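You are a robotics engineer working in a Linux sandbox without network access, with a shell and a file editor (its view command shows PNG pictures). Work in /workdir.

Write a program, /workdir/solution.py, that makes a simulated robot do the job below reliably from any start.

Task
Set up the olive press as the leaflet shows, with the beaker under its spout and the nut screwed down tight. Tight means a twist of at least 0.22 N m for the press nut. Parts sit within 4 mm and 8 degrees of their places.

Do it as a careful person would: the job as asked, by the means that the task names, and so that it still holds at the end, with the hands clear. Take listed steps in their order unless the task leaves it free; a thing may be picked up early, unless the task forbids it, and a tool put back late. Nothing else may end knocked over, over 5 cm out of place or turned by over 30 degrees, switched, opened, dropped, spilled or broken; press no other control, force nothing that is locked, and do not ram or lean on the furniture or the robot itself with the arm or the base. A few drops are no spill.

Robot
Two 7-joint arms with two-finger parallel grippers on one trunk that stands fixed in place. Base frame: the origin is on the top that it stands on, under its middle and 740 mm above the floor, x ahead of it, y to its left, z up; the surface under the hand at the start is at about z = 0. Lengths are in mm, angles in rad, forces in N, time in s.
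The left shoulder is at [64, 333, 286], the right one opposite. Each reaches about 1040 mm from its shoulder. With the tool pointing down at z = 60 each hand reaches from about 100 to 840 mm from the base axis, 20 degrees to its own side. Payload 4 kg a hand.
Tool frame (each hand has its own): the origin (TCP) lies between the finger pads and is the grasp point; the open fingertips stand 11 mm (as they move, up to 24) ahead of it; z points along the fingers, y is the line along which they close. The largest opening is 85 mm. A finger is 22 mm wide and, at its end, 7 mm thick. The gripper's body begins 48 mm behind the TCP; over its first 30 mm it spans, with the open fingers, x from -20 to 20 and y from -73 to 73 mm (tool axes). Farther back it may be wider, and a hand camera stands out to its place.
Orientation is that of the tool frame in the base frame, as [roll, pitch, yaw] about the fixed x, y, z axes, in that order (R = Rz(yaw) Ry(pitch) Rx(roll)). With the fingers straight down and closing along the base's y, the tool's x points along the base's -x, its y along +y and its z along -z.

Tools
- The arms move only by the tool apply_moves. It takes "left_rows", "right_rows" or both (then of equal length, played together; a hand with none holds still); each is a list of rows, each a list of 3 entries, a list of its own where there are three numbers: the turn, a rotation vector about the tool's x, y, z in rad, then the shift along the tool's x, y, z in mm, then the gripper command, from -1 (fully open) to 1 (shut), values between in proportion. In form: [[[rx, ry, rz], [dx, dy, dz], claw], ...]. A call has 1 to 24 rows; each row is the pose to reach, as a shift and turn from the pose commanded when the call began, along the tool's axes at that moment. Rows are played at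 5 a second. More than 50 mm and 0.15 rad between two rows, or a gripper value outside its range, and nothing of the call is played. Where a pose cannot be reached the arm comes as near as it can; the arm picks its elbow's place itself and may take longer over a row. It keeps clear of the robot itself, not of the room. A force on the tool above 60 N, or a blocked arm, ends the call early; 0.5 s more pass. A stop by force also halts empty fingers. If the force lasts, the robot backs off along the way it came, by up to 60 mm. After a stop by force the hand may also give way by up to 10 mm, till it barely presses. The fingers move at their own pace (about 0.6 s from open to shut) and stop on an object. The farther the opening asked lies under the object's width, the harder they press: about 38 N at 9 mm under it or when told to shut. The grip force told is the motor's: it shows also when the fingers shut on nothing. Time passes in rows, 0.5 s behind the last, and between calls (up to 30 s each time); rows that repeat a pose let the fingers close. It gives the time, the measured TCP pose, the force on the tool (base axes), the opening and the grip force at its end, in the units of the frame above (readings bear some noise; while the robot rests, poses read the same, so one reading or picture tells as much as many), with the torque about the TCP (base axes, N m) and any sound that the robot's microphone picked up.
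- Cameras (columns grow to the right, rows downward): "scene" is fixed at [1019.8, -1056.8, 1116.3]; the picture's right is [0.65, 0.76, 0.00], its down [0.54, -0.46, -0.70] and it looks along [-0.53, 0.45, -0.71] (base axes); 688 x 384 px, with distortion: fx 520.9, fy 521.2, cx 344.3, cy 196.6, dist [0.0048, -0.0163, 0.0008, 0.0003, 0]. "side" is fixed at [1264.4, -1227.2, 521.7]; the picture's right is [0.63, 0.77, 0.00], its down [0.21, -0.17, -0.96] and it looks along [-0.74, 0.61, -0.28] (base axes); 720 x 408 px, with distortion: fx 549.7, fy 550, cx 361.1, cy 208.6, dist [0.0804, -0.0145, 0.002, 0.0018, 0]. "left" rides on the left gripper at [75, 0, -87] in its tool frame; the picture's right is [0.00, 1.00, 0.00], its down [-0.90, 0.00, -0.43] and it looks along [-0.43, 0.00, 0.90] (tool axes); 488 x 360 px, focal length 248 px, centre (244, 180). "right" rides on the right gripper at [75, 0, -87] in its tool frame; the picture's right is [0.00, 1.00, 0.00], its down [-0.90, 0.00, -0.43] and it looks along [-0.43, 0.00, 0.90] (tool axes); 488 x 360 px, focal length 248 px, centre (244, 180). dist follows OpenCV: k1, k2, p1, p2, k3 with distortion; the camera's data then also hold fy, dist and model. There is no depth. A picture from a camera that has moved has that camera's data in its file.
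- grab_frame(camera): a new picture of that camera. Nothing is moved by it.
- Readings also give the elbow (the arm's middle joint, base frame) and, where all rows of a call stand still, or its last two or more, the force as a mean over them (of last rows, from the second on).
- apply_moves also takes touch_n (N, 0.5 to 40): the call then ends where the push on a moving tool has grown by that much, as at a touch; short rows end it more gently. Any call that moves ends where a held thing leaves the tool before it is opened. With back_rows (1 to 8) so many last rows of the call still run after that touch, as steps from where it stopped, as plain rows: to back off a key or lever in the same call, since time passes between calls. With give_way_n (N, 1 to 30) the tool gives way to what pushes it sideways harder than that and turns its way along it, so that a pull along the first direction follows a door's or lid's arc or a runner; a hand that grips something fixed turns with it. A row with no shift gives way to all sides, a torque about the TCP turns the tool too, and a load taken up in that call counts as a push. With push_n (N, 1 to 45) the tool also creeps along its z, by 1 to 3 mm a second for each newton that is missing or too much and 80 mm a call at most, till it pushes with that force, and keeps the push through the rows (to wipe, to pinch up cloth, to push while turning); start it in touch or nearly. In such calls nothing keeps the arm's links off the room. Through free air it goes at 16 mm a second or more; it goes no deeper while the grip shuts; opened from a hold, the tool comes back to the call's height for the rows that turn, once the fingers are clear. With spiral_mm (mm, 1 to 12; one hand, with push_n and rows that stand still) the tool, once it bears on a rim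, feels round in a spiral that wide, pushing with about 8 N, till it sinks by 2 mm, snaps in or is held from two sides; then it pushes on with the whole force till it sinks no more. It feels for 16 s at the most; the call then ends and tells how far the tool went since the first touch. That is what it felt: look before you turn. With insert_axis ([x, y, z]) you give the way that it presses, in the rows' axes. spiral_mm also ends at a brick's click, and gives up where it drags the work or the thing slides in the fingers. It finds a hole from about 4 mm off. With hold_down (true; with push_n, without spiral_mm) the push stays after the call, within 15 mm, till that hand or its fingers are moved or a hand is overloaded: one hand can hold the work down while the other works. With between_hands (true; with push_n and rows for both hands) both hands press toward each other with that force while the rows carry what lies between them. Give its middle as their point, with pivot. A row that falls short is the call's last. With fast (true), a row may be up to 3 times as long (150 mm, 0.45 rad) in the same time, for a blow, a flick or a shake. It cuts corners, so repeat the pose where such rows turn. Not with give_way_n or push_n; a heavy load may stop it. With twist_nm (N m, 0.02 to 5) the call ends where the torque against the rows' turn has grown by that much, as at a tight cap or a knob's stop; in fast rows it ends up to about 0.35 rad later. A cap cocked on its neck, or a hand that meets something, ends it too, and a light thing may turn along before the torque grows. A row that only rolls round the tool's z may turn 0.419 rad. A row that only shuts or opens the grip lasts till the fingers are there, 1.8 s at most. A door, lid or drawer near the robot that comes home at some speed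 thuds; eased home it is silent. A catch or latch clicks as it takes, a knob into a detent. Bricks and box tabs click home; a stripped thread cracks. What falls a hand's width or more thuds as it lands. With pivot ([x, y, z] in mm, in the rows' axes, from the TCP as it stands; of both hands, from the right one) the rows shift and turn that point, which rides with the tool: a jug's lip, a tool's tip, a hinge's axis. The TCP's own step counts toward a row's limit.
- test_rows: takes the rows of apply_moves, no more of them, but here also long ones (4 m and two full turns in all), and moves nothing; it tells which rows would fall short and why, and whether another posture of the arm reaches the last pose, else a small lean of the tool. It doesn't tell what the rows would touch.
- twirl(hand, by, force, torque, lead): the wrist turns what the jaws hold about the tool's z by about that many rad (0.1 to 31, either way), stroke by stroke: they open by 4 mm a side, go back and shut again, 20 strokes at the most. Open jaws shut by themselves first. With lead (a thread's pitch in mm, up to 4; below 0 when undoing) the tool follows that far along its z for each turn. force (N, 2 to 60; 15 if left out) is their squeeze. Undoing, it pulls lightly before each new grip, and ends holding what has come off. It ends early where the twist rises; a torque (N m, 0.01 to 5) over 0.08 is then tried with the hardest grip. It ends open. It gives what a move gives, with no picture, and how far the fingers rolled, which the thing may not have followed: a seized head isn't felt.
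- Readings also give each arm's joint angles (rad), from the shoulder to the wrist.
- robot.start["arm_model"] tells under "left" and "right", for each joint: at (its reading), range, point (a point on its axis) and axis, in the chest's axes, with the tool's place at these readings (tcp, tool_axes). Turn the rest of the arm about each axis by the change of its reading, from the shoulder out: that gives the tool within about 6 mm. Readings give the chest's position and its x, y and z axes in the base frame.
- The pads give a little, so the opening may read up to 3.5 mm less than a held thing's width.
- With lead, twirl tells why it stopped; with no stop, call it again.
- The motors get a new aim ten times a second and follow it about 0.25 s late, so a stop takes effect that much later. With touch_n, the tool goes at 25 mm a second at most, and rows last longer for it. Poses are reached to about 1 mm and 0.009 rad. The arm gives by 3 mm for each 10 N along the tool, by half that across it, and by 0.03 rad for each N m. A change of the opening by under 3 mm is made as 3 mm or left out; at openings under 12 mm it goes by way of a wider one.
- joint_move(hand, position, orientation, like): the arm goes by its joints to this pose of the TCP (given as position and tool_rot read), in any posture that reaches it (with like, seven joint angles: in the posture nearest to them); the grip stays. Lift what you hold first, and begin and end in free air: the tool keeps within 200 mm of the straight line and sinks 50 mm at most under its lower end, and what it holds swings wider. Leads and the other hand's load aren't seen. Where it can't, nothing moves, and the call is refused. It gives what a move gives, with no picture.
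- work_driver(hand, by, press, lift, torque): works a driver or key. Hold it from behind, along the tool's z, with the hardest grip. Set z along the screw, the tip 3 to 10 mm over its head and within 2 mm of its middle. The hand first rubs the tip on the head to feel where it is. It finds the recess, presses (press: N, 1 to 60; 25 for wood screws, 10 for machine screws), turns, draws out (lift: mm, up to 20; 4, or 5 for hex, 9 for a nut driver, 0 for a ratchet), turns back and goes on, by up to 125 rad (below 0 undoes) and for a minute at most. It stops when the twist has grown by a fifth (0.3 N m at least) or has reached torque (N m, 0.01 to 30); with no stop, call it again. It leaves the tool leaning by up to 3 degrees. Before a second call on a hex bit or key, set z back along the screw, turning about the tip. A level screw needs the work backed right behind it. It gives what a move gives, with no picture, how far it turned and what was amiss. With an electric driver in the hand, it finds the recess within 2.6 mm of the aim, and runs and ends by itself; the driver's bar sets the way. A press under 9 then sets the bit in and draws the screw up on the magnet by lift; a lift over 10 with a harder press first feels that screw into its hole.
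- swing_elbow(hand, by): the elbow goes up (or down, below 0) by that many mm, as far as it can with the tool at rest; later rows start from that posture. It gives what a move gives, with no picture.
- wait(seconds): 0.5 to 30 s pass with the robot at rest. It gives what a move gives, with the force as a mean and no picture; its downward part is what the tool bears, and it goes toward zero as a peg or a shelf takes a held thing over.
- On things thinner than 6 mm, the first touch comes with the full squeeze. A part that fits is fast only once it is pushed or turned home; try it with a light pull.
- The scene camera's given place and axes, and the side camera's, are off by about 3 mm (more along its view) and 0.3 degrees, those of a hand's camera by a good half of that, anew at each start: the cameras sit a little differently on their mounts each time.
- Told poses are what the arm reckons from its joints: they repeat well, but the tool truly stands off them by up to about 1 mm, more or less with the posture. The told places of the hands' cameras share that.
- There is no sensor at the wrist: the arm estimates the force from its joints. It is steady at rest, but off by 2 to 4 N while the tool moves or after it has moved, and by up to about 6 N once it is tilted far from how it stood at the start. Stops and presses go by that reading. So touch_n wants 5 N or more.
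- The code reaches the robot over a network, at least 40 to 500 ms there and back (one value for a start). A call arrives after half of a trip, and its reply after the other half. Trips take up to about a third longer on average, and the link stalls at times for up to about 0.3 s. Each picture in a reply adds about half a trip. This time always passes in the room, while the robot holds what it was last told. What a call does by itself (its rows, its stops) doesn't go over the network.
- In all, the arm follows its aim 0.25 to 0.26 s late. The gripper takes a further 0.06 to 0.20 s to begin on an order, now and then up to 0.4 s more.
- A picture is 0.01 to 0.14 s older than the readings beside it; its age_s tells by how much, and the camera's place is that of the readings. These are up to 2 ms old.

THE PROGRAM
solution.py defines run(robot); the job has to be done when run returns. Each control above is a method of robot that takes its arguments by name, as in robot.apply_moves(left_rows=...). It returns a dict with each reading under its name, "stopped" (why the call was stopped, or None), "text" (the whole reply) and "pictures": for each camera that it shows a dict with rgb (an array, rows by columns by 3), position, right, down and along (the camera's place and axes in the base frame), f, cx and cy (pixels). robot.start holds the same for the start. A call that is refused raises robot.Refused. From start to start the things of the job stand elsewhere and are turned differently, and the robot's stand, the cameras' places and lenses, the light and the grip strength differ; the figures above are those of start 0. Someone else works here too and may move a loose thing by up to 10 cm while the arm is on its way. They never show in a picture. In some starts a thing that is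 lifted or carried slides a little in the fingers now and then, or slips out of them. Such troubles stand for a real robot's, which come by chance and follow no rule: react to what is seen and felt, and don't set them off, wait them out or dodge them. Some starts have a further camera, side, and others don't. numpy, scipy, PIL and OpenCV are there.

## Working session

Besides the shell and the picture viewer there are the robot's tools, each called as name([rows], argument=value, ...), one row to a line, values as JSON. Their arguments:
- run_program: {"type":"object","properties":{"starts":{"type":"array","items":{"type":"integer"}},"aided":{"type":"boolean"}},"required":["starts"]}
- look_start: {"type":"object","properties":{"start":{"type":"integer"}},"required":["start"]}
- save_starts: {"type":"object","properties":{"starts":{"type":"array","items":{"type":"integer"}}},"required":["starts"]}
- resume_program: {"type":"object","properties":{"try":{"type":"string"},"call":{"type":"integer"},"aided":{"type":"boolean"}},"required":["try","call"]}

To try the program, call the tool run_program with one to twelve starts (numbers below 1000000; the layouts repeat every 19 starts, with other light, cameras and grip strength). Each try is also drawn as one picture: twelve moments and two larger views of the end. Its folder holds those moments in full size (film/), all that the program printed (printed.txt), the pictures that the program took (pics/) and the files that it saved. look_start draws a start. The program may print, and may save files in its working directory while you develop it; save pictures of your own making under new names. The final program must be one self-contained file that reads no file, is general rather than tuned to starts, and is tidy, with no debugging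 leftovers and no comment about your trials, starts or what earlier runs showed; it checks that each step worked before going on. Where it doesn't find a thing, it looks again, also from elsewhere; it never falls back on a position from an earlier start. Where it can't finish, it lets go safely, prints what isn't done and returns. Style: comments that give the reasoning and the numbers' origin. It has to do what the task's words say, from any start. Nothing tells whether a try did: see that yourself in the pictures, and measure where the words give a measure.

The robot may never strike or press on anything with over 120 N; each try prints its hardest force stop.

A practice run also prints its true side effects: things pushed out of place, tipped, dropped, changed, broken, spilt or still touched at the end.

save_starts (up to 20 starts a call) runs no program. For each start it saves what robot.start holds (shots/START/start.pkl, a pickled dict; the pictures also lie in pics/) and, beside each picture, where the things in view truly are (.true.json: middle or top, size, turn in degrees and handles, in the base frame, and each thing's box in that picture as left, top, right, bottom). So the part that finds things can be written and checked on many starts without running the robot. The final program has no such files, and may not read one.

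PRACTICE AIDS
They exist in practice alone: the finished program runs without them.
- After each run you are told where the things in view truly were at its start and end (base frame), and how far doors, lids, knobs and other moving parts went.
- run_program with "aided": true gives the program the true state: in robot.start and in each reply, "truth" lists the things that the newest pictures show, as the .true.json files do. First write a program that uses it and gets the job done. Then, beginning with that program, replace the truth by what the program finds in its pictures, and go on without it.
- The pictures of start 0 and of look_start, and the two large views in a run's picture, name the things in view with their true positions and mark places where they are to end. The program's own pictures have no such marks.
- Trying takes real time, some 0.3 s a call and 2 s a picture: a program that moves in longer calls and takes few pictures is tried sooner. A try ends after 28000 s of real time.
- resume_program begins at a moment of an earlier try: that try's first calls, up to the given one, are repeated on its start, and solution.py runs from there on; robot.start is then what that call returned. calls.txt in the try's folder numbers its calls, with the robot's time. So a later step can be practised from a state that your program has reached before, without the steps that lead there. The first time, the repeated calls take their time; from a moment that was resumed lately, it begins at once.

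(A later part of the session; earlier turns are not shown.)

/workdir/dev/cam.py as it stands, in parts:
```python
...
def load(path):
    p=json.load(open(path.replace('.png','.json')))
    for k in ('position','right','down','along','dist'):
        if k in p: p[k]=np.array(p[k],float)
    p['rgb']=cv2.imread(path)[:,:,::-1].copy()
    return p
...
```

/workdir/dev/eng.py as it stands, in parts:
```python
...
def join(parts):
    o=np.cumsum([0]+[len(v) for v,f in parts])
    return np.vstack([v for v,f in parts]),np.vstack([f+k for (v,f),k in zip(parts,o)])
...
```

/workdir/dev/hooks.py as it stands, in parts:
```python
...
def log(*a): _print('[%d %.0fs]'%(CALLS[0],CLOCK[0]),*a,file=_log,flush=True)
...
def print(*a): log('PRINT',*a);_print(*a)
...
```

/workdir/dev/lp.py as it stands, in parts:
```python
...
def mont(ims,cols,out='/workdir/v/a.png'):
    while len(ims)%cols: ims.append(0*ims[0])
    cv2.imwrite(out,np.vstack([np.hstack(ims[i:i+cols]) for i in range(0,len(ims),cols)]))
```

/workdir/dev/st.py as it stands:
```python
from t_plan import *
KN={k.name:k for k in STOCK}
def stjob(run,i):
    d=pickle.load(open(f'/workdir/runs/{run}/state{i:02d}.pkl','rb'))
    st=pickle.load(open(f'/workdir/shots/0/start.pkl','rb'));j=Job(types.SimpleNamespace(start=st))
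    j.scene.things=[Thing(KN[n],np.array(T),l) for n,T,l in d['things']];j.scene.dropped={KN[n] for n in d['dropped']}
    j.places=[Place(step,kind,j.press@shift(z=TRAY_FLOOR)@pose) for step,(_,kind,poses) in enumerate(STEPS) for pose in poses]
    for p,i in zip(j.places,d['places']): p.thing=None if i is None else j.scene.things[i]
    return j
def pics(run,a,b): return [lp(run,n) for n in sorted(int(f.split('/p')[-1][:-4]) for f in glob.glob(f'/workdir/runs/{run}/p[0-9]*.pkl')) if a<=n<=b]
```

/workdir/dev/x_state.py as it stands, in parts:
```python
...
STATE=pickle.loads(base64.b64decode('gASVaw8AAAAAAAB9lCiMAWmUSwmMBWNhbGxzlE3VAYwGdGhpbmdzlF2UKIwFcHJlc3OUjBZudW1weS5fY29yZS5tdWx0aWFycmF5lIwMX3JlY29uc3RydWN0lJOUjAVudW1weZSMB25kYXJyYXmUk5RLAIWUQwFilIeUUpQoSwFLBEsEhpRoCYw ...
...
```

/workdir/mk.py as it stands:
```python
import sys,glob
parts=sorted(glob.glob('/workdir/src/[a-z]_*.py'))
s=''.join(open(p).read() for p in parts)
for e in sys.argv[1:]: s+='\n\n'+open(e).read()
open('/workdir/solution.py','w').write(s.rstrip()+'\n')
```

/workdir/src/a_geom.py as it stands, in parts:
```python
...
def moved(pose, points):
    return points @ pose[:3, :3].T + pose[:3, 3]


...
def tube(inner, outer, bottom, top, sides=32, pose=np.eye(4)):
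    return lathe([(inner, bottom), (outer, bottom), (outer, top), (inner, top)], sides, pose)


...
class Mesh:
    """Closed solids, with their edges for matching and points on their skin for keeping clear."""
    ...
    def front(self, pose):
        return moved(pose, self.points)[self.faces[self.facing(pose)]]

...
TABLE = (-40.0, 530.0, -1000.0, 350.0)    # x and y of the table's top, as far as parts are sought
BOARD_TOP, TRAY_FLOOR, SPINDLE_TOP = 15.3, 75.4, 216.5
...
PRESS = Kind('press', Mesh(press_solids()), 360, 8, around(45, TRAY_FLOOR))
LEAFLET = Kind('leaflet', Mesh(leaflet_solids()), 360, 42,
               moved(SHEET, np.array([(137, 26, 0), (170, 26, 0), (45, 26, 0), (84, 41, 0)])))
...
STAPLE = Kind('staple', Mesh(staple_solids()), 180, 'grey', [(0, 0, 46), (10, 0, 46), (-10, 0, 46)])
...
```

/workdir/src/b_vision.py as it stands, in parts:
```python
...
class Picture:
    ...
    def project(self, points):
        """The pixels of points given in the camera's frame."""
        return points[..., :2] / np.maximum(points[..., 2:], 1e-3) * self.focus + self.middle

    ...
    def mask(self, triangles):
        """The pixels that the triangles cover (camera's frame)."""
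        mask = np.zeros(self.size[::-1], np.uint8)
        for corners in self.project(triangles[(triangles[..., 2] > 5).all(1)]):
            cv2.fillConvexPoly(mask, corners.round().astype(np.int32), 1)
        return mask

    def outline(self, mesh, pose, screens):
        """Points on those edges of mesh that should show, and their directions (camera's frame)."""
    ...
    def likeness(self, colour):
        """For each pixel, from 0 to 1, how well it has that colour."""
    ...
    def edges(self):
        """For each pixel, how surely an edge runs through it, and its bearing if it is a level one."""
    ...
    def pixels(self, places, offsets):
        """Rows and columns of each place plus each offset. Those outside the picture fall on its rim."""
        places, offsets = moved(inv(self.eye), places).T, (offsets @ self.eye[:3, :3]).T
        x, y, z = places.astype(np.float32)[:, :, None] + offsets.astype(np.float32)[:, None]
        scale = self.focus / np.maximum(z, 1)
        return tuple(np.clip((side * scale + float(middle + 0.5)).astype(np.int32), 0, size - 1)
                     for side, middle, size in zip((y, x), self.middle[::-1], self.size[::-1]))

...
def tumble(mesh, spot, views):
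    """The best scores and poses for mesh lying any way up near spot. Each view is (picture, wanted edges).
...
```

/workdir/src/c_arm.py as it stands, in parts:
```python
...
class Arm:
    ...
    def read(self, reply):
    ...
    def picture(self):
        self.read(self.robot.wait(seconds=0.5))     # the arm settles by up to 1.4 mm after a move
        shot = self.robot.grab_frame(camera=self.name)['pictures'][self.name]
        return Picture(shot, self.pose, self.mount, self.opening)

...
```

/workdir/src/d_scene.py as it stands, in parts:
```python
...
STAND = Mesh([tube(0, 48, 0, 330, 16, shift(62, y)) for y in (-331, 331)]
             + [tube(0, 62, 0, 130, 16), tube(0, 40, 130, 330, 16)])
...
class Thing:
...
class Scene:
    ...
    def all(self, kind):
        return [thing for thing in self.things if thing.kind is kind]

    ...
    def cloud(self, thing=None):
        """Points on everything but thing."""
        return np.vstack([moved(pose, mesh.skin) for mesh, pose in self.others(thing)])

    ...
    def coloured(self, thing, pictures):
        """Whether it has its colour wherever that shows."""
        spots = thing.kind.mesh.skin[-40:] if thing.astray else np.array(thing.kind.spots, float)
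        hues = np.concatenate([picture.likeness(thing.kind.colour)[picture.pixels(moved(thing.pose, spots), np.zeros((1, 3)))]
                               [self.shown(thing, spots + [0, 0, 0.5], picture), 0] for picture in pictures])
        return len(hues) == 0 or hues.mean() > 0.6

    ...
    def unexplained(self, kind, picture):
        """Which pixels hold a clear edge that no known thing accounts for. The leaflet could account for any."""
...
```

```bash
cd /workdir; awk '$3=="l"' runs/031_start54/joints.txt | tr -d '[]' | awk '{ if ($8<-100 && !f) {f=1; print NR; } }'; awk '$3=="l"' runs/031_start54/joints.txt > /tmp/l.txt; n=$(tr -d '[]' < /tmp/l.txt | awk '$8<-100{print NR; exit}'); sed -n "$((n-22)),$((n+12))p" /tmp/l.txt; grep -c REFUSED runs/031_start54/log.txt; grep REFUSED runs/031_start54/log.txt | head -5; grep -h REFUSED runs/02[6-8]*/log.txt | cut -d' ' -f3- | sort | uniq -c
```

```text
225
2077 apply l 3976.6 [-77 238 264] [111  -8 -29 122  -3  77 -63] [ 86 383 702]
2078 joint l 3978.9 [-77 238 264] [138  -7  -6 123  -1  76 -67] [103 362 703]
2082 apply l 4004.2 [ 10 132 272] [132 -10  15 122   9  72 -14] [112 380 700]
2083 apply l 4007.5 [219 133 147] [104  10  61 136 -14  39 110] [ 49 251 699]
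2084 joint l 4011.3 [218 134 147] [ 52   7   1 135   1  37  91] [ 96 293 703]
2085 apply l 4012.8 [258 158 116] [ 42  14   2 135  -1  32 111] [138 267 694]
2089 apply l 4017.2 [238 159 116] [ 50  12   8 138  -3  30  80] [121 266 697]
2090 apply l 4019.2 [213 165 117] [ 59  10  14 141  -5  29  40] [102 271 700]
2091 apply l 4021.0 [194 169 116] [ 67   8  19 144  -5  29   6] [ 90 276 702]
2095 apply l 4025.4 [197 150 116] [ 72  10  23 141  -8  30 -24] [ 89 258 699]
2096 apply l 4027.3 [196 125 117] [ 83  13  32 139 -13  31 -60] [ 77 236 696]
2097 joint l 4029.7 [196 125 116] [ 57  12   1 138   0  30 -75] [112 261 698]
2098 apply l 4031.6 [194 104 116] [  65   14    7  135   -3   32 -105] [107 242 695]
2102 apply l 4045.9 [137  95 141] [ 69   7  -2 136   0  35 -90] [ 84 281 703]
2103 apply l 4048.3 [ 69 101 319] [ 73 -12  -9 114  -4  76 -60] [ 39 416 697]
2104 apply l 4050.5 [ 10 126 318] [ 84 -14  -9 116  -7  77 -31] [ 54 434 694]
2105 apply l 4052.3 [-35 164 319] [ 96 -15 -10 117  -8  80  -5] [ 76 441 691]
2106 apply l 4054.2 [-62 210 319] [105 -16 -13 117  -9  84  22] [ 96 441 690]
2107 apply l 4056.0 [-74 257 318] [117 -16 -17 117  -8  87  45] [120 433 689]
2108 apply l 4058.0 [-70 300 319] [130 -18 -21 118  -6  89  68] [148 427 686]
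2109 apply l 4060.0 [-59 330 303] [140 -19 -26 121  -5  87  84] [169 413 684]
2113 apply l 4065.8 [-54 335 303] [130 -25 -28 123  -8  88  63] [180 464 666]
2114 joint l 4080.1 [-54 335 303] [-168  -21    7  123    1   85   32] [203 294 680]
2115 apply l 4082.0 [-47 341 304] [-159  -22    8  124    3   86  -15] [206 268 676]
2116 apply l 4083.8 [-41 344 266] [-156  -18   13  130    2   80  -45] [177 272 686]
2120 apply l 4089.6 [-46 348 355] [-151  -24   12  115    2   96  -80] [205 245 672]
2121 apply l 4091.4 [-53 351 354] [-151  -23   10  115    3   95 -120] [199 248 675]
2122 apply l 4093.5 [-57 354 202] [-154   -9   15  138    1   63 -143] [115 297 702]
2133 apply l 4107.8 [-94 214 203] [-167   -1   52  130    0   61 -118] [ 64 321 707]
2135 apply l 4111.1 [ 99  48 369] [-166  -32   75   94   23  102 -127] [269 268 646]
2137 apply l 4114.6 [297  86 124] [-175  -38  125  112   31   61 -102] [314 292 620]
2141 apply l 4119.0 [344 181 263] [-176  -10  155  106    7   72  -48] [126 307 701]
2143 apply l 4121.7 [357 269 359] [-176    0  174   97    2   85  -16] [ 60 312 707]
2144 apply l 4122.8 [357 269 359] [-176    0  174   97    2   85  -16] [ 60 312 707]
2145 apply l 4123.8 [357 269 359] [-176    0  174   97    2   85  -16] [ 60 312 707]
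54
[2134 4108s] REFUSED joint_move it found no way there; nothing moved
[2136 4111s] REFUSED joint_move it found no way there; nothing moved
[2138 4115s] REFUSED joint_move it found no way there; nothing moved
[2142 4119s] REFUSED joint_move it found no way there; nothing moved
[2154 4131s] REFUSED joint_move it found no way there; nothing moved
      1 REFUSED apply_moves row 1 steps farther than a row can; nothing moved
      1 REFUSED joint_move it found no way there; nothing moved
```

```bash
cd /workdir; python3 mk.py; export OMP_NUM_THREADS=1 PYTHONPATH=$PYTHONPATH:dev; cat > /tmp/a.py <<'E'
from st import *
import time
j=stjob('031_start54',10);sc=j.scene
P=pics('031_start54',503,523);print(len(P))
ims=[[],[],[]]
for p in P:
    q=moved(inv(p.eye),np.array([[259,-273,125.]]));u,v=p.project(q)[0].astype(int);h=60
    u=np.clip(u,h,488-h);v=np.clip(v,h,360-h);b=(u-h,v-h,u+h,v+h)
    ims[0].append(ov(p,[],3,b))
    for k,m in (1,sc.unexplained(STAPLE,p)*1.),(2,p.likeness('grey')):
        ims[k].append(cv2.cvtColor(cv2.resize((m[b[1]:b[3],b[0]:b[2]]*255).astype(np.uint8),None,fx=3,fy=3,interpolation=cv2.INTER_NEAREST),cv2.COLOR_GRAY2BGR))
mont(sum(ims,[]),len(P))
E
python3 /tmp/a.py
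```

```text
3
```

View /workdir/v/a.png

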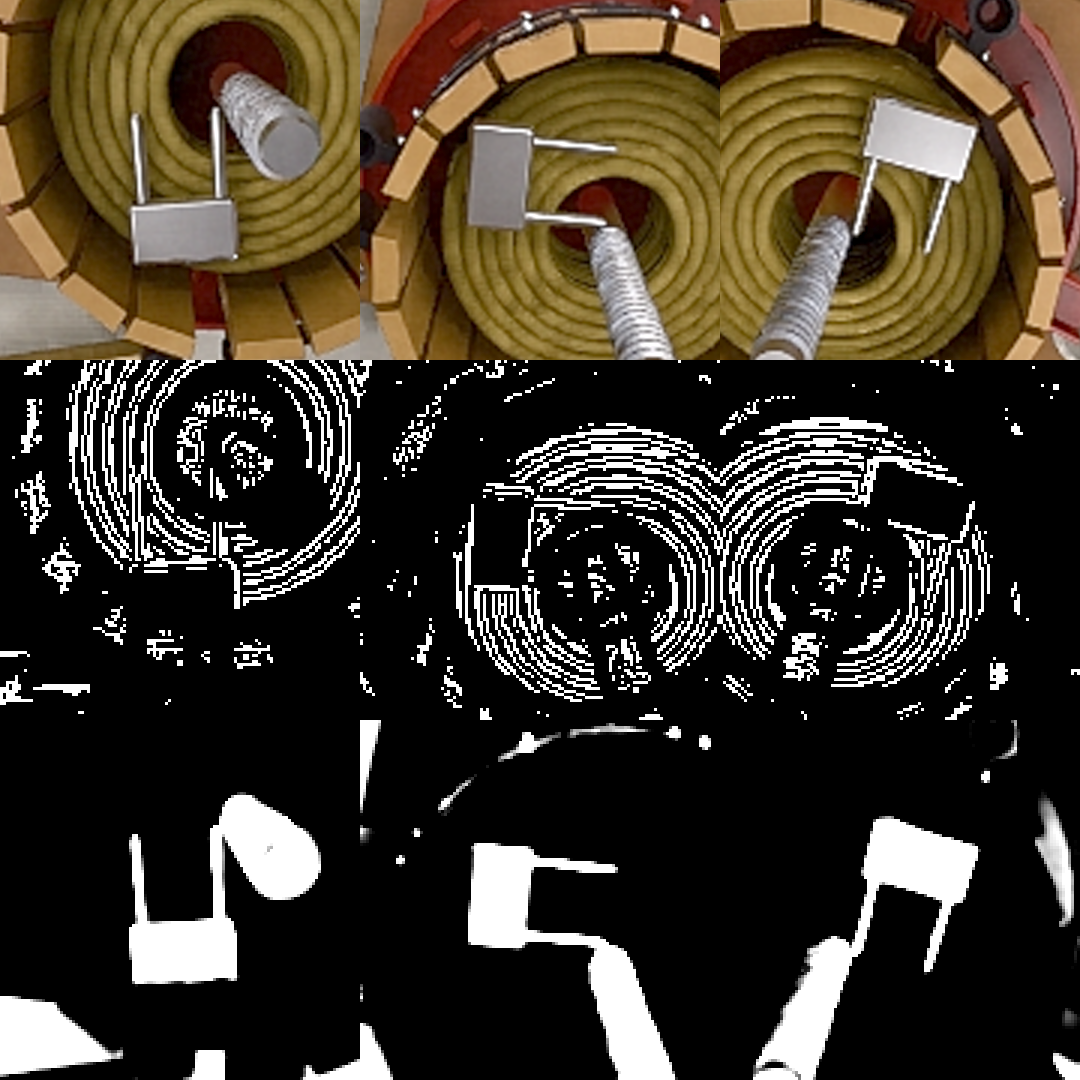

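```bash
cd /workdir; cat dev/t_case.py; export OMP_NUM_THREADS=1 PYTHONPATH=$PYTHONPATH:dev; python3 - <<'E'
import pickle
C=pickle.load(open('dev/cases.pkl','rb'));print(len(C))
for i,c in enumerate(C): print(i,str(c)[:200].replace('\n',' '))
E
ls dev
```

```text
from h import *
for i in map(int,sys.argv[1:]):
    c,sc,k,P=case(i);t0=time.time();sc.dropped={k}
    n0=len(sc.all(k))
    if not sc.lacks(k): print(i,'not lacking');continue
    sp=sc.suspects(k,P);t1=time.time()
    d=[int(norm(s-c['centre'])) for s in sp]
    ok=sc.identify(k,sp[int(np.argmin(d))],P) if sp else None
    t=sc.things[-1]
    print(i,k.name,len(P),'suspects',d,'%.0fs'%(t1-t0),'ident',ok,ok and ((t.middle-c['centre']).round(),round(tilt(t.pose)),c['tilt']),'%.0fs'%(time.time()-t1),flush=True)
29
0 {'run': '026_start64', 'kind': 'beaker', 'ns': [132, 137, 142], 'xy': array([ 321.9, -593.4]), 'things': [('press', array([[ 9.99999360e-01, -1.13133980e-03,  0.00000000e+00,          2.45458137e+02],
1 {'run': '026_start64', 'kind': 'basket half', 'ns': [371, 376, 383, 390, 397, 405, 410], 'xy': array([ 395.3, -476.6]), 'things': [('press', array([[ 9.99999360e-01, -1.13133980e-03,  0.00000000e+00, 
2 {'run': '026_start64', 'kind': 'half plate', 'ns': [619, 626], 'xy': array([ 202.33853822, -299.313421  ]), 'things': [('press', array([[ 9.99999360e-01, -1.13133980e-03,  0.00000000e+00,          2.4
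3 {'run': '026_start64', 'kind': 'block', 'ns': [686, 691, 698, 705, 712, 719, 726, 731, 736], 'xy': array([ 314.9, -138.6]), 'things': [('press', array([[ 9.99999360e-01, -1.13133980e-03,  0.00000000e+
4 {'run': '026_start64', 'kind': 'thrust disc', 'ns': [880, 886, 893, 900, 907, 914, 921, 927, 932], 'xy': array([ 351.8, -452.9]), 'things': [('press', array([[ 9.99999360e-01, -1.13133980e-03,  0.0000
5 {'run': '026_start64', 'kind': 'nut', 'ns': [986, 990, 995, 1001, 1009, 1020, 1025, 1030, 1039, 1044, 1049, 1054], 'xy': array([ 285. , -251.3]), 'things': [('press', array([[ 9.99999360e-01, -1.13133
6 {'run': '026_start65', 'kind': 'mat', 'ns': [225, 230, 237, 243, 248, 254, 262], 'xy': array([ 341.9, -365. ]), 'things': [('press', array([[ 9.99997523e-01,  2.22554149e-03,  0.00000000e+00,         
7 {'run': '026_start65', 'kind': 'beaker', 'ns': [394, 399, 406, 413, 420, 427, 432], 'xy': array([ 388.3, -340.8]), 'things': [('press', array([[ 9.99997523e-01,  2.22554149e-03,  0.00000000e+00,      
8 {'run': '026_start65', 'kind': 'basket half', 'ns': [565, 577, 584, 589, 595], 'xy': array([ 185.99491355, -232.09385465]), 'things': [('press', array([[ 9.99997523e-01,  2.22554149e-03,  0.00000000e+
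9 {'run': '026_start66', 'kind': 'beaker', 'ns': [162, 167, 173, 179, 187], 'xy': array([ 398.3, -573.4]), 'things': [('press', array([[ 9.99999992e-01,  1.24344370e-04,  0.00000000e+00,          2.4504
10 {'run': '026_start66', 'kind': 'mat', 'ns': [317, 322, 329, 336, 341, 347, 355], 'xy': array([ 412.5, -487.2]), 'things': [('press', array([[ 9.99999992e-01,  1.24344370e-04,  0.00000000e+00,         
11 {'run': '026_start66', 'kind': 'mat', 'ns': [372, 377, 384, 390, 395, 401, 409], 'xy': array([ 337.7, -504.7]), 'things': [('press', array([[ 9.99999992e-01,  1.24344370e-04,  0.00000000e+00,         
12 {'run': '026_start66', 'kind': 'basket half', 'ns': [569, 579, 586, 593, 598], 'xy': array([ 97.09730926, -99.74030816]), 'things': [('press', array([[ 9.99999992e-01,  1.24344370e-04,  0.00000000e+00
13 {'run': '026_start67', 'kind': 'beaker', 'ns': [134, 142, 147], 'xy': array([ 396.4, -427.5]), 'things': [('press', array([[ 9.99999863e-01,  5.24291837e-04,  0.00000000e+00,          2.45696264e+02],
14 {'run': '026_start67', 'kind': 'staple', 'ns': [490, 496, 503, 510, 517, 524, 531, 538, 543, 549, 557], 'xy': array([ 316.1, -514.9]), 'things': [('press', array([[ 9.99999863e-01,  5.24291837e-04,  0
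15 {'run': '026_start68', 'kind': 'beaker', 'ns': [141, 147, 152, 158, 166], 'xy': array([ 305.4, -581.1]), 'things': [('press', array([[ 9.99999527e-01, -9.72764840e-04,  0.00000000e+00,          2.4391
16 {'run': '026_start68', 'kind': 'mat', 'ns': [366, 371, 378, 384, 389, 396, 404], 'xy': array([ 428.8, -546.8]), 'things': [('press', array([[ 9.99999527e-01, -9.72764840e-04,  0.00000000e+00,         
17 {'run': '026_start68', 'kind': 'basket half', 'ns': [670, 675, 682, 689, 696, 703, 708], 'xy': array([ 396.4, -476. ]), 'things': [('press', array([[ 9.99999527e-01, -9.72764840e-04,  0.00000000e+00, 
18 {'run': '026_start68', 'kind': 'staple', 'ns': [841, 846, 851, 859, 864, 869, 879, 884, 890, 896], 'xy': array([ 302.5, -559.3]), 'things': [('press', array([[ 9.99999527e-01, -9.72764840e-04,  0.0000
19 {'run': '026_start69', 'kind': 'staple', 'ns': [355, 361, 368, 375, 382, 389, 396, 403, 408], 'xy': array([ 324.4, -489.9]), 'things': [('press', array([[ 9.99994375e-01, -3.35408926e-03,  0.00000000e
20 {'run': '026_start69', 'kind': 'beaker', 'ns': [432, 441, 448, 454, 459, 465, 473], 'xy': array([ 399.4, -301.4]), 'things': [('press', array([[ 9.99994375e-01, -3.35408926e-03,  0.00000000e+00,      
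21 {'run': '026_start69', 'kind': 'staple', 'ns': [820, 831, 838, 844, 851, 859, 866, 872, 877, 884, 892, 903, 908, 913, 923, 928, 934, 940], 'xy': array([ 249.12151274, -365.90943508]), 'things': [('pre
22 {'run': '026_start70', 'kind': 'beaker', 'ns': [137, 143, 148], 'xy': array([ 232.5, -671.5]), 'things': [('press', array([[ 9.99999430e-01, -1.06737100e-03,  0.00000000e+00,          2.43924671e+02],
23 {'run': '026_start70', 'kind': 'basket half', 'ns': [397, 407, 414, 421, 428, 433, 438], 'xy': array([196.59362996, -65.1026398 ]), 'things': [('press', array([[ 9.99999430e-01, -1.06737100e-03,  0.00
24 {'run': '026_start70', 'kind': 'staple', 'ns': [534, 539, 546, 553, 560, 567, 574, 581, 586, 592, 600], 'xy': array([ 342.5, -407.3]), 'things': [('press', array([[ 9.99999430e-01, -1.06737100e-03,  0
25 {'run': '026_start71', 'kind': 'beaker', 'ns': [133, 140, 145], 'xy': array([ 221.2, -672.2]), 'things': [('press', array([[ 9.99998373e-01, -1.80391232e-03,  0.00000000e+00,          2.44801975e+02],
26 {'run': '026_start71', 'kind': 'mat', 'ns': [197, 202, 209, 215, 220], 'xy': array([ 412.4, -418.6]), 'things': [('press', array([[ 9.99998373e-01, -1.80391232e-03,  0.00000000e+00,          2.4480197
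27 {'run': '026_start71', 'kind': 'basket half', 'ns': [352, 363, 370, 377, 384, 390, 395], 'xy': array([143.48024653,  -6.1755956 ]), 'things': [('press', array([[ 9.99998373e-01, -1.80391232e-03,  0.00
28 {'run': '026_start71', 'kind': 'staple', 'ns': [582, 587, 594, 601, 608, 616, 621], 'xy': array([ 283.6, -438.4]), 'things': [('press', array([[ 9.99998373e-01, -1.80391232e-03,  0.00000000e+00,      
base0.py
bundle.pkl
bundle.py
cam.py
cases.pkl
cases.py
colst.py
colv.py
crop.py
crops.py
det0.pkl
det8.pkl
det9.pkl
ed.py
embed.py
eng.py
fing.pkl
fing.py
fing2.py
h.py
h2.py
h3.py
hooks.py
leafm.py
lf.sh
lg.sh
log.txt
lp.py
ls.sh
meas.pkl
meas.py
mont.py
p7.png
p8.png
pressd.pkl
pressd.py
rect.py
res.sh
showm.py
st.py
stats.py
t_cal.py
t_case.py
t_det.py
t_det2.py
t_e.py
t_fs.py
t_l71.py
t_m57.py
t_nut.py
t_plan.py
t_res.py
t_scene.py
t_st.py
t_sv.py
t_un.py
t_wall.py
t_x.py
truth.py
x_collect.py
x_crank.py
x_drop.py
x_mat.py
x_nut.py
x_run.py
x_state.py
x_t.py
zoom.py
```

```bash
cd /workdir; export OMP_NUM_THREADS=1 PYTHONPATH=$PYTHONPATH:dev; cat > dev/sc_cases.py <<'E'
from st import *
import re,os
def cases(kind='staple',tn='basket staple'):
    out=[]
    for d in sorted(glob.glob('runs/02[78]_*'))+['runs/031_start54','runs/030_start72']:
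        run=d[5:];L=open(d+'/log.txt').read()
        st=[(int(a),int(b)) for a,b in re.findall(r'\[(\d+) \d+s\] STATE (\d+)',L)]
        ns=sorted(int(f.split('/p')[-1][:-4]) for f in glob.glob(d+'/p[0-9]*.pkl'));seen={}
        for m in re.finditer(r'\[(\d+) \d+s\]   suspects %s (\d+) (.*)'%kind,L):
            c,N=int(m[1]),int(m[2]);use=[n for n in ns if n<=c][-N:]
            if run=='031_start54': tr=[[259,-273,125]] if c<950 else [[266,-268,125]]
            elif run=='030_start72': tr=[[400,-500,7]]
            else:
                tr=[]
                for n in use:
                    f=d+'/t%03d.pkl'%n
                    if os.path.exists(f): tr+=[t['centre'] for t in pickle.load(open(f,'rb')) if t['name']==tn and t.get('tilt',0)>20]
            if not tr or (run=='028_start72' and c>540) or (run=='028_start54' and c>470): continue
            key=(tuple(np.round(np.array(tr[0])/10)),N);seen[key]=seen.get(key,0)+1
            s=[s for cc,s in st if cc>=c]
            if seen[key]<=2 and s: out.append(dict(run=run,call=c,ns=use,truth=np.array(tr[0],float),state=s[0],old=[int(norm(np.array(x)-tr[0])) for x in eval(m[3])]))
    return out
def load(c,kind=STAPLE):
    j=stjob(c['run'],c['state']);sc=j.scene
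    sc.things=[t for t in sc.things if not (t.kind is kind and norm(t.middle-c['truth'])<40)]
    return sc,[lp(c['run'],n) for n in c['ns']]
if __name__=='__main__':
    C=cases();pickle.dump(C,open('dev/sc.pkl','wb'))
    for i,c in enumerate(C): print(i,c['run'],c['call'],len(c['ns']),c['truth'],c['old'])
E
python3 dev/sc_cases.py
```

```text
0 027_start65 464 3 [ 316. -546.   26.] [42, 327, 1, 101, 199]
1 027_start65 541 3 [ 316. -545.   26.] [231, 364, 324, 337, 404, 202, 459, 334]
2 027_start68 645 3 [ 230. -438.    4.] [280, 6, 227, 169, 198, 293, 191]
3 027_start68 762 3 [ 230. -438.    4.] [150, 217, 274, 305, 363, 232, 212, 296]
4 027_start69 655 3 [ 383. -456.    4.] [2, 336, 154, 281, 274, 72]
5 028_start54 448 3 [ 259. -271.  125.] [3, 352, 234, 376, 140, 158, 201]
6 028_start55 610 3 [ 212. -555.    4.] [3, 60, 220, 224, 265, 162]
7 028_start55 666 3 [ 228. -546.    4.] [0, 248, 212, 158, 53, 290]
8 028_start55 724 3 [ 400. -620.    4.] [2, 168, 141, 114, 122, 192]
9 028_start59 574 3 [ 460. -521.    4.] [502, 6, 413, 183, 124, 333]
10 028_start60 722 3 [ 375. -533.   17.] [18, 242, 424, 373, 331, 145]
11 028_start60 787 3 [ 401. -502.    4.] [4, 116, 149, 85, 124, 219]
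12 028_start60 847 3 [ 399. -499.    4.] [3, 115, 300, 198, 140]
13 028_start72 504 3 [ 277. -310.  125.] [0, 225, 260, 135, 275, 215, 230]
14 031_start54 523 3 [ 259. -273.  125.] [223, 202, 214]
15 031_start54 636 7 [ 259. -273.  125.] [225, 359, 610, 226, 375, 137, 180]
16 031_start54 833 3 [ 259. -273.  125.] [90, 234, 18, 227, 185]
17 031_start54 994 3 [ 266. -268.  125.] [203, 310, 260, 308, 197, 163, 161]
18 031_start54 1109 7 [ 266. -268.  125.] [358, 225, 239, 328, 311, 370, 176]
19 031_start54 1227 3 [ 266. -268.  125.] [329, 200, 169, 156, 167, 193]
20 031_start54 1343 7 [ 266. -268.  125.] [362, 607, 231, 232, 371, 180, 137]
21 031_start54 2167 2 [ 266. -268.  125.] [382, 415, 405, 359]
22 030_start72 566 3 [ 400. -500.    7.] [1, 342, 146, 143, 81, 93]
```

```bash
cd /workdir; export OMP_NUM_THREADS=1 PYTHONPATH=$PYTHONPATH:dev; cat > dev/t_sc.py <<'E'
from sc_cases import *
import time
C=pickle.load(open('dev/sc.pkl','rb'))
SP=Mesh([tube(0,7.5,TRAY_FLOOR,SPINDLE_TOP+.5,16)])
def unex(sc,kind,picture,vis,spindle):
    eye=inv(picture.eye)
    faces=[t.kind.mesh.front(eye@t.pose) for t in sc.all(LEAFLET)+sc.all(kind)]
    if spindle: faces.append(SP.front(eye@sc.all(PRESS)[0].pose))
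    known=picture.mask(np.vstack([picture.hand,STAND.front(eye),*faces]))
    fr={t:t.kind.mesh.front(eye@t.pose) for t in sc.things}
    for t in sc.things:
        scr=[f for u,f in fr.items() if u is not t and norm(u.middle-t.middle)<u.kind.mesh.radius+t.kind.mesh.radius] if vis else []
        c,r=picture.project(picture.outline(t.kind.mesh,eye@t.pose,scr)[0]).round().astype(int).T;known[r,c]=1
    return (picture.edges[0]>.45)&(cv2.dilate(known,np.ones((5,5)))==0)
def crowd(sc,kind,P,W,mode):
    radius=kind.mesh.radius
    grid=np.mgrid[TABLE[0]:TABLE[1]:7,TABLE[2]:TABLE[3]:7,6:SPINDLE_TOP:7].reshape(3,-1).T
    borne=KDTree(sc.cloud()[::8]).query(grid,distance_upper_bound=radius/2)[0]<radius
    grid=grid[borne|(grid[:,2]<.75*radius)];crowds=[];seen=[]
    for p,w in zip(P,W):
        lk=p.likeness(kind.colour)
        if mode&1: lk=cv2.erode(lk,np.ones((3,3)));lk=cv2.dilate(lk,np.ones((3,3)))
        e=w*p.edges[0]*cv2.dilate(lk,np.ones((5,5)))
        if mode&2: e=e*p.edges[0]**2
        cr=cv2.GaussianBlur(e.astype(np.float32),(0,0),radius*p.focus/p.eye[2,3]/3)
        px=p.pixels(grid,np.zeros((1,3)));seen.append(np.pad(1-p.mask(p.hand)[1:-1,1:-1],1)[px][:,0]);crowds.append(np.sqrt(cr)[px][:,0]*seen[-1])
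    s=np.sum(crowds,0)/(np.sum(seen,0)+.5);out=[]
    for _ in range(20):
        b=np.argmax(s);out.append((grid[b],s[b]));s[norm((grid-grid[b])[:,:2],axis=1)<1.3*radius]=0
    return out
if __name__=='__main__':
  for i,c in enumerate(C):
    sc,P=load(c);row=[]
    for vis,sp in (0,0),(1,1):
        t0=time.time();W=[unex(sc,STAPLE,p,vis,sp) for p in P];t1=time.time()-t0
        for mode in ((0,) if not vis else (0,2,3)):
            o=crowd(sc,STAPLE,P,W,mode);r=[k for k,(g,_) in enumerate(o) if norm((g-c['truth'])[:2])<25]
            row.append('%2d(%3d,%.2f)'%(r[0],norm(o[r[0]][0]-c['truth']),o[r[0]][1]/o[0][1]) if r else '      --    ')
    print('%2d'%i,len(P),*row,'%.1fs'%t1,flush=True)
E
python3 dev/t_sc.py
```

```text
 0 3  5( 22,0.79)  5( 22,0.79)  1( 25,0.98)  1( 25,0.97) 0.1s
 1 3       --           --           --           --     0.2s
 2 3  2( 16,0.71)  2( 16,0.70)  1( 20,0.87)  1( 20,0.87) 0.2s
 3 3       --           --           --           --     0.1s
 4 3  0( 18,1.00)  0( 18,1.00)  0( 13,1.00)  0( 13,1.00) 0.2s
 5 3  4( 11,0.90)  6( 11,0.92)  0( 11,1.00)  0( 11,1.00) 0.1s
 6 3  0( 16,1.00)  0( 16,1.00)  0( 16,1.00)  0( 16,1.00) 0.1s
 7 3  1( 11,0.96)  1( 11,0.96)  0( 16,1.00)  0( 16,1.00) 0.1s
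 8 3  0(  8,1.00)  0(  8,1.00)  0( 11,1.00)  0( 11,1.00) 0.1s
 9 3  0( 23,1.00)  0( 23,1.00)  0( 26,1.00)  0( 26,1.00) 0.2s
10 3  1(  4,0.81)  1(  4,0.80)  1( 12,0.94)  1( 12,0.94) 0.2s
11 3  0( 15,1.00)  0( 15,1.00)  0(  8,1.00)  0(  8,1.00) 0.1s
12 3  0( 14,1.00)  0( 14,1.00)  0( 14,1.00)  0( 14,1.00) 0.1s
13 3  1( 12,0.95)  1( 12,0.95)  0( 12,1.00)  0( 12,1.00) 0.2s
14 3  2(  9,0.86)  2(  9,0.83)  0(  9,1.00)  0(  9,1.00) 0.2s
15 7       --           --     10( 20,0.79)  8( 20,0.79) 0.2s
16 3  4( 17,0.87)  0( 17,1.00)  0( 17,1.00)  0( 17,1.00) 0.2s
17 3  1(  9,0.93)  1(  9,0.89)  0(  9,1.00)  0(  9,1.00) 0.2s
18 7       --           --      6( 12,0.82)  5(  9,0.81) 0.3s
19 3  3( 21,0.91)  3( 21,0.91)  0( 17,1.00)  0( 21,1.00) 0.2s
20 7       --           --     15( 19,0.75) 17( 19,0.73) 0.2s
21 2       --           --           --           --     0.0s
22 3  0( 11,1.00)  0( 11,1.00)  0(  6,1.00)  0(  6,1.00) 0.2s
```

```bash
cd /workdir; export OMP_NUM_THREADS=1 PYTHONPATH=$PYTHONPATH:dev; cat > /tmp/a.py <<'E'
from t_sc import *
for i in (0,2,5,9,10,13,14,16,17,19,18):
    c=C[i];sc,P=load(c);W=[unex(sc,STAPLE,p,1,1) for p in P];o=crowd(sc,STAPLE,P,W,2)
    tr=[g for g,_ in o if norm((g-c['truth'])[:2])<25][0];fs=[g for g,_ in o if norm((g-c['truth'])[:2])>45][:2]
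    row=[]
    for col in 0,1:
        V=[(p,w*(cv2.dilate(p.likeness('grey'),np.ones((5,5))) if col else 1)) for p,w in zip(P,W)]
        r=[]
        for g in [tr]+fs:
            vs=[v for v in V if np.pad(1-v[0].mask(v[0].hand)[1:-1,1:-1],1)[v[0].pixels(g[None]*1.,np.zeros((1,3)))][0,0]]
            s,T=tumble(STAPLE.mesh,g,vs)[0];t=Thing(STAPLE,T)
            r.append('%.2f%s'%(s,'' if sc.coloured(t,P) else 'x')+('(%d)'%norm(t.middle-c['truth']) if g is tr else ''))
        row.append(' '.join(r))
    print(i,' | '.join(row),flush=True)
E
time python3 /tmp/a.py
```

```text
0 2.80(1) 2.06x 1.77 | 2.50x(16) 2.27 1.89
2 3.13(4) 2.57 1.51x | 3.13(4) 2.54 1.41x
5 3.72(1) 2.78x 2.38 | 3.76(1) 2.66x 2.38
9 3.92(2) 1.69x 1.74 | 3.92(2) 1.76 1.66
10 3.89(5) 2.86 1.57 | 3.89(5) 2.87 1.57
13 4.03(1) 2.54 2.43 | 3.76(3) 2.57 2.47
14 4.06x(23) 2.38 1.88 | 3.71(2) 2.36 1.88
16 3.97x(23) 1.93 1.83x | 2.84(2) 1.97 1.83x
17 4.02(3) 2.26 1.95 | 3.92(1) 2.28 1.95
19 3.95x(28) 2.73 2.30 | 3.64(3) 2.73 2.24
18 4.22x(14) 1.84 2.60 | 4.23(15) 1.84 2.64
real	3m48.729s
user	3m45.536s
sys	0m2.650s
```

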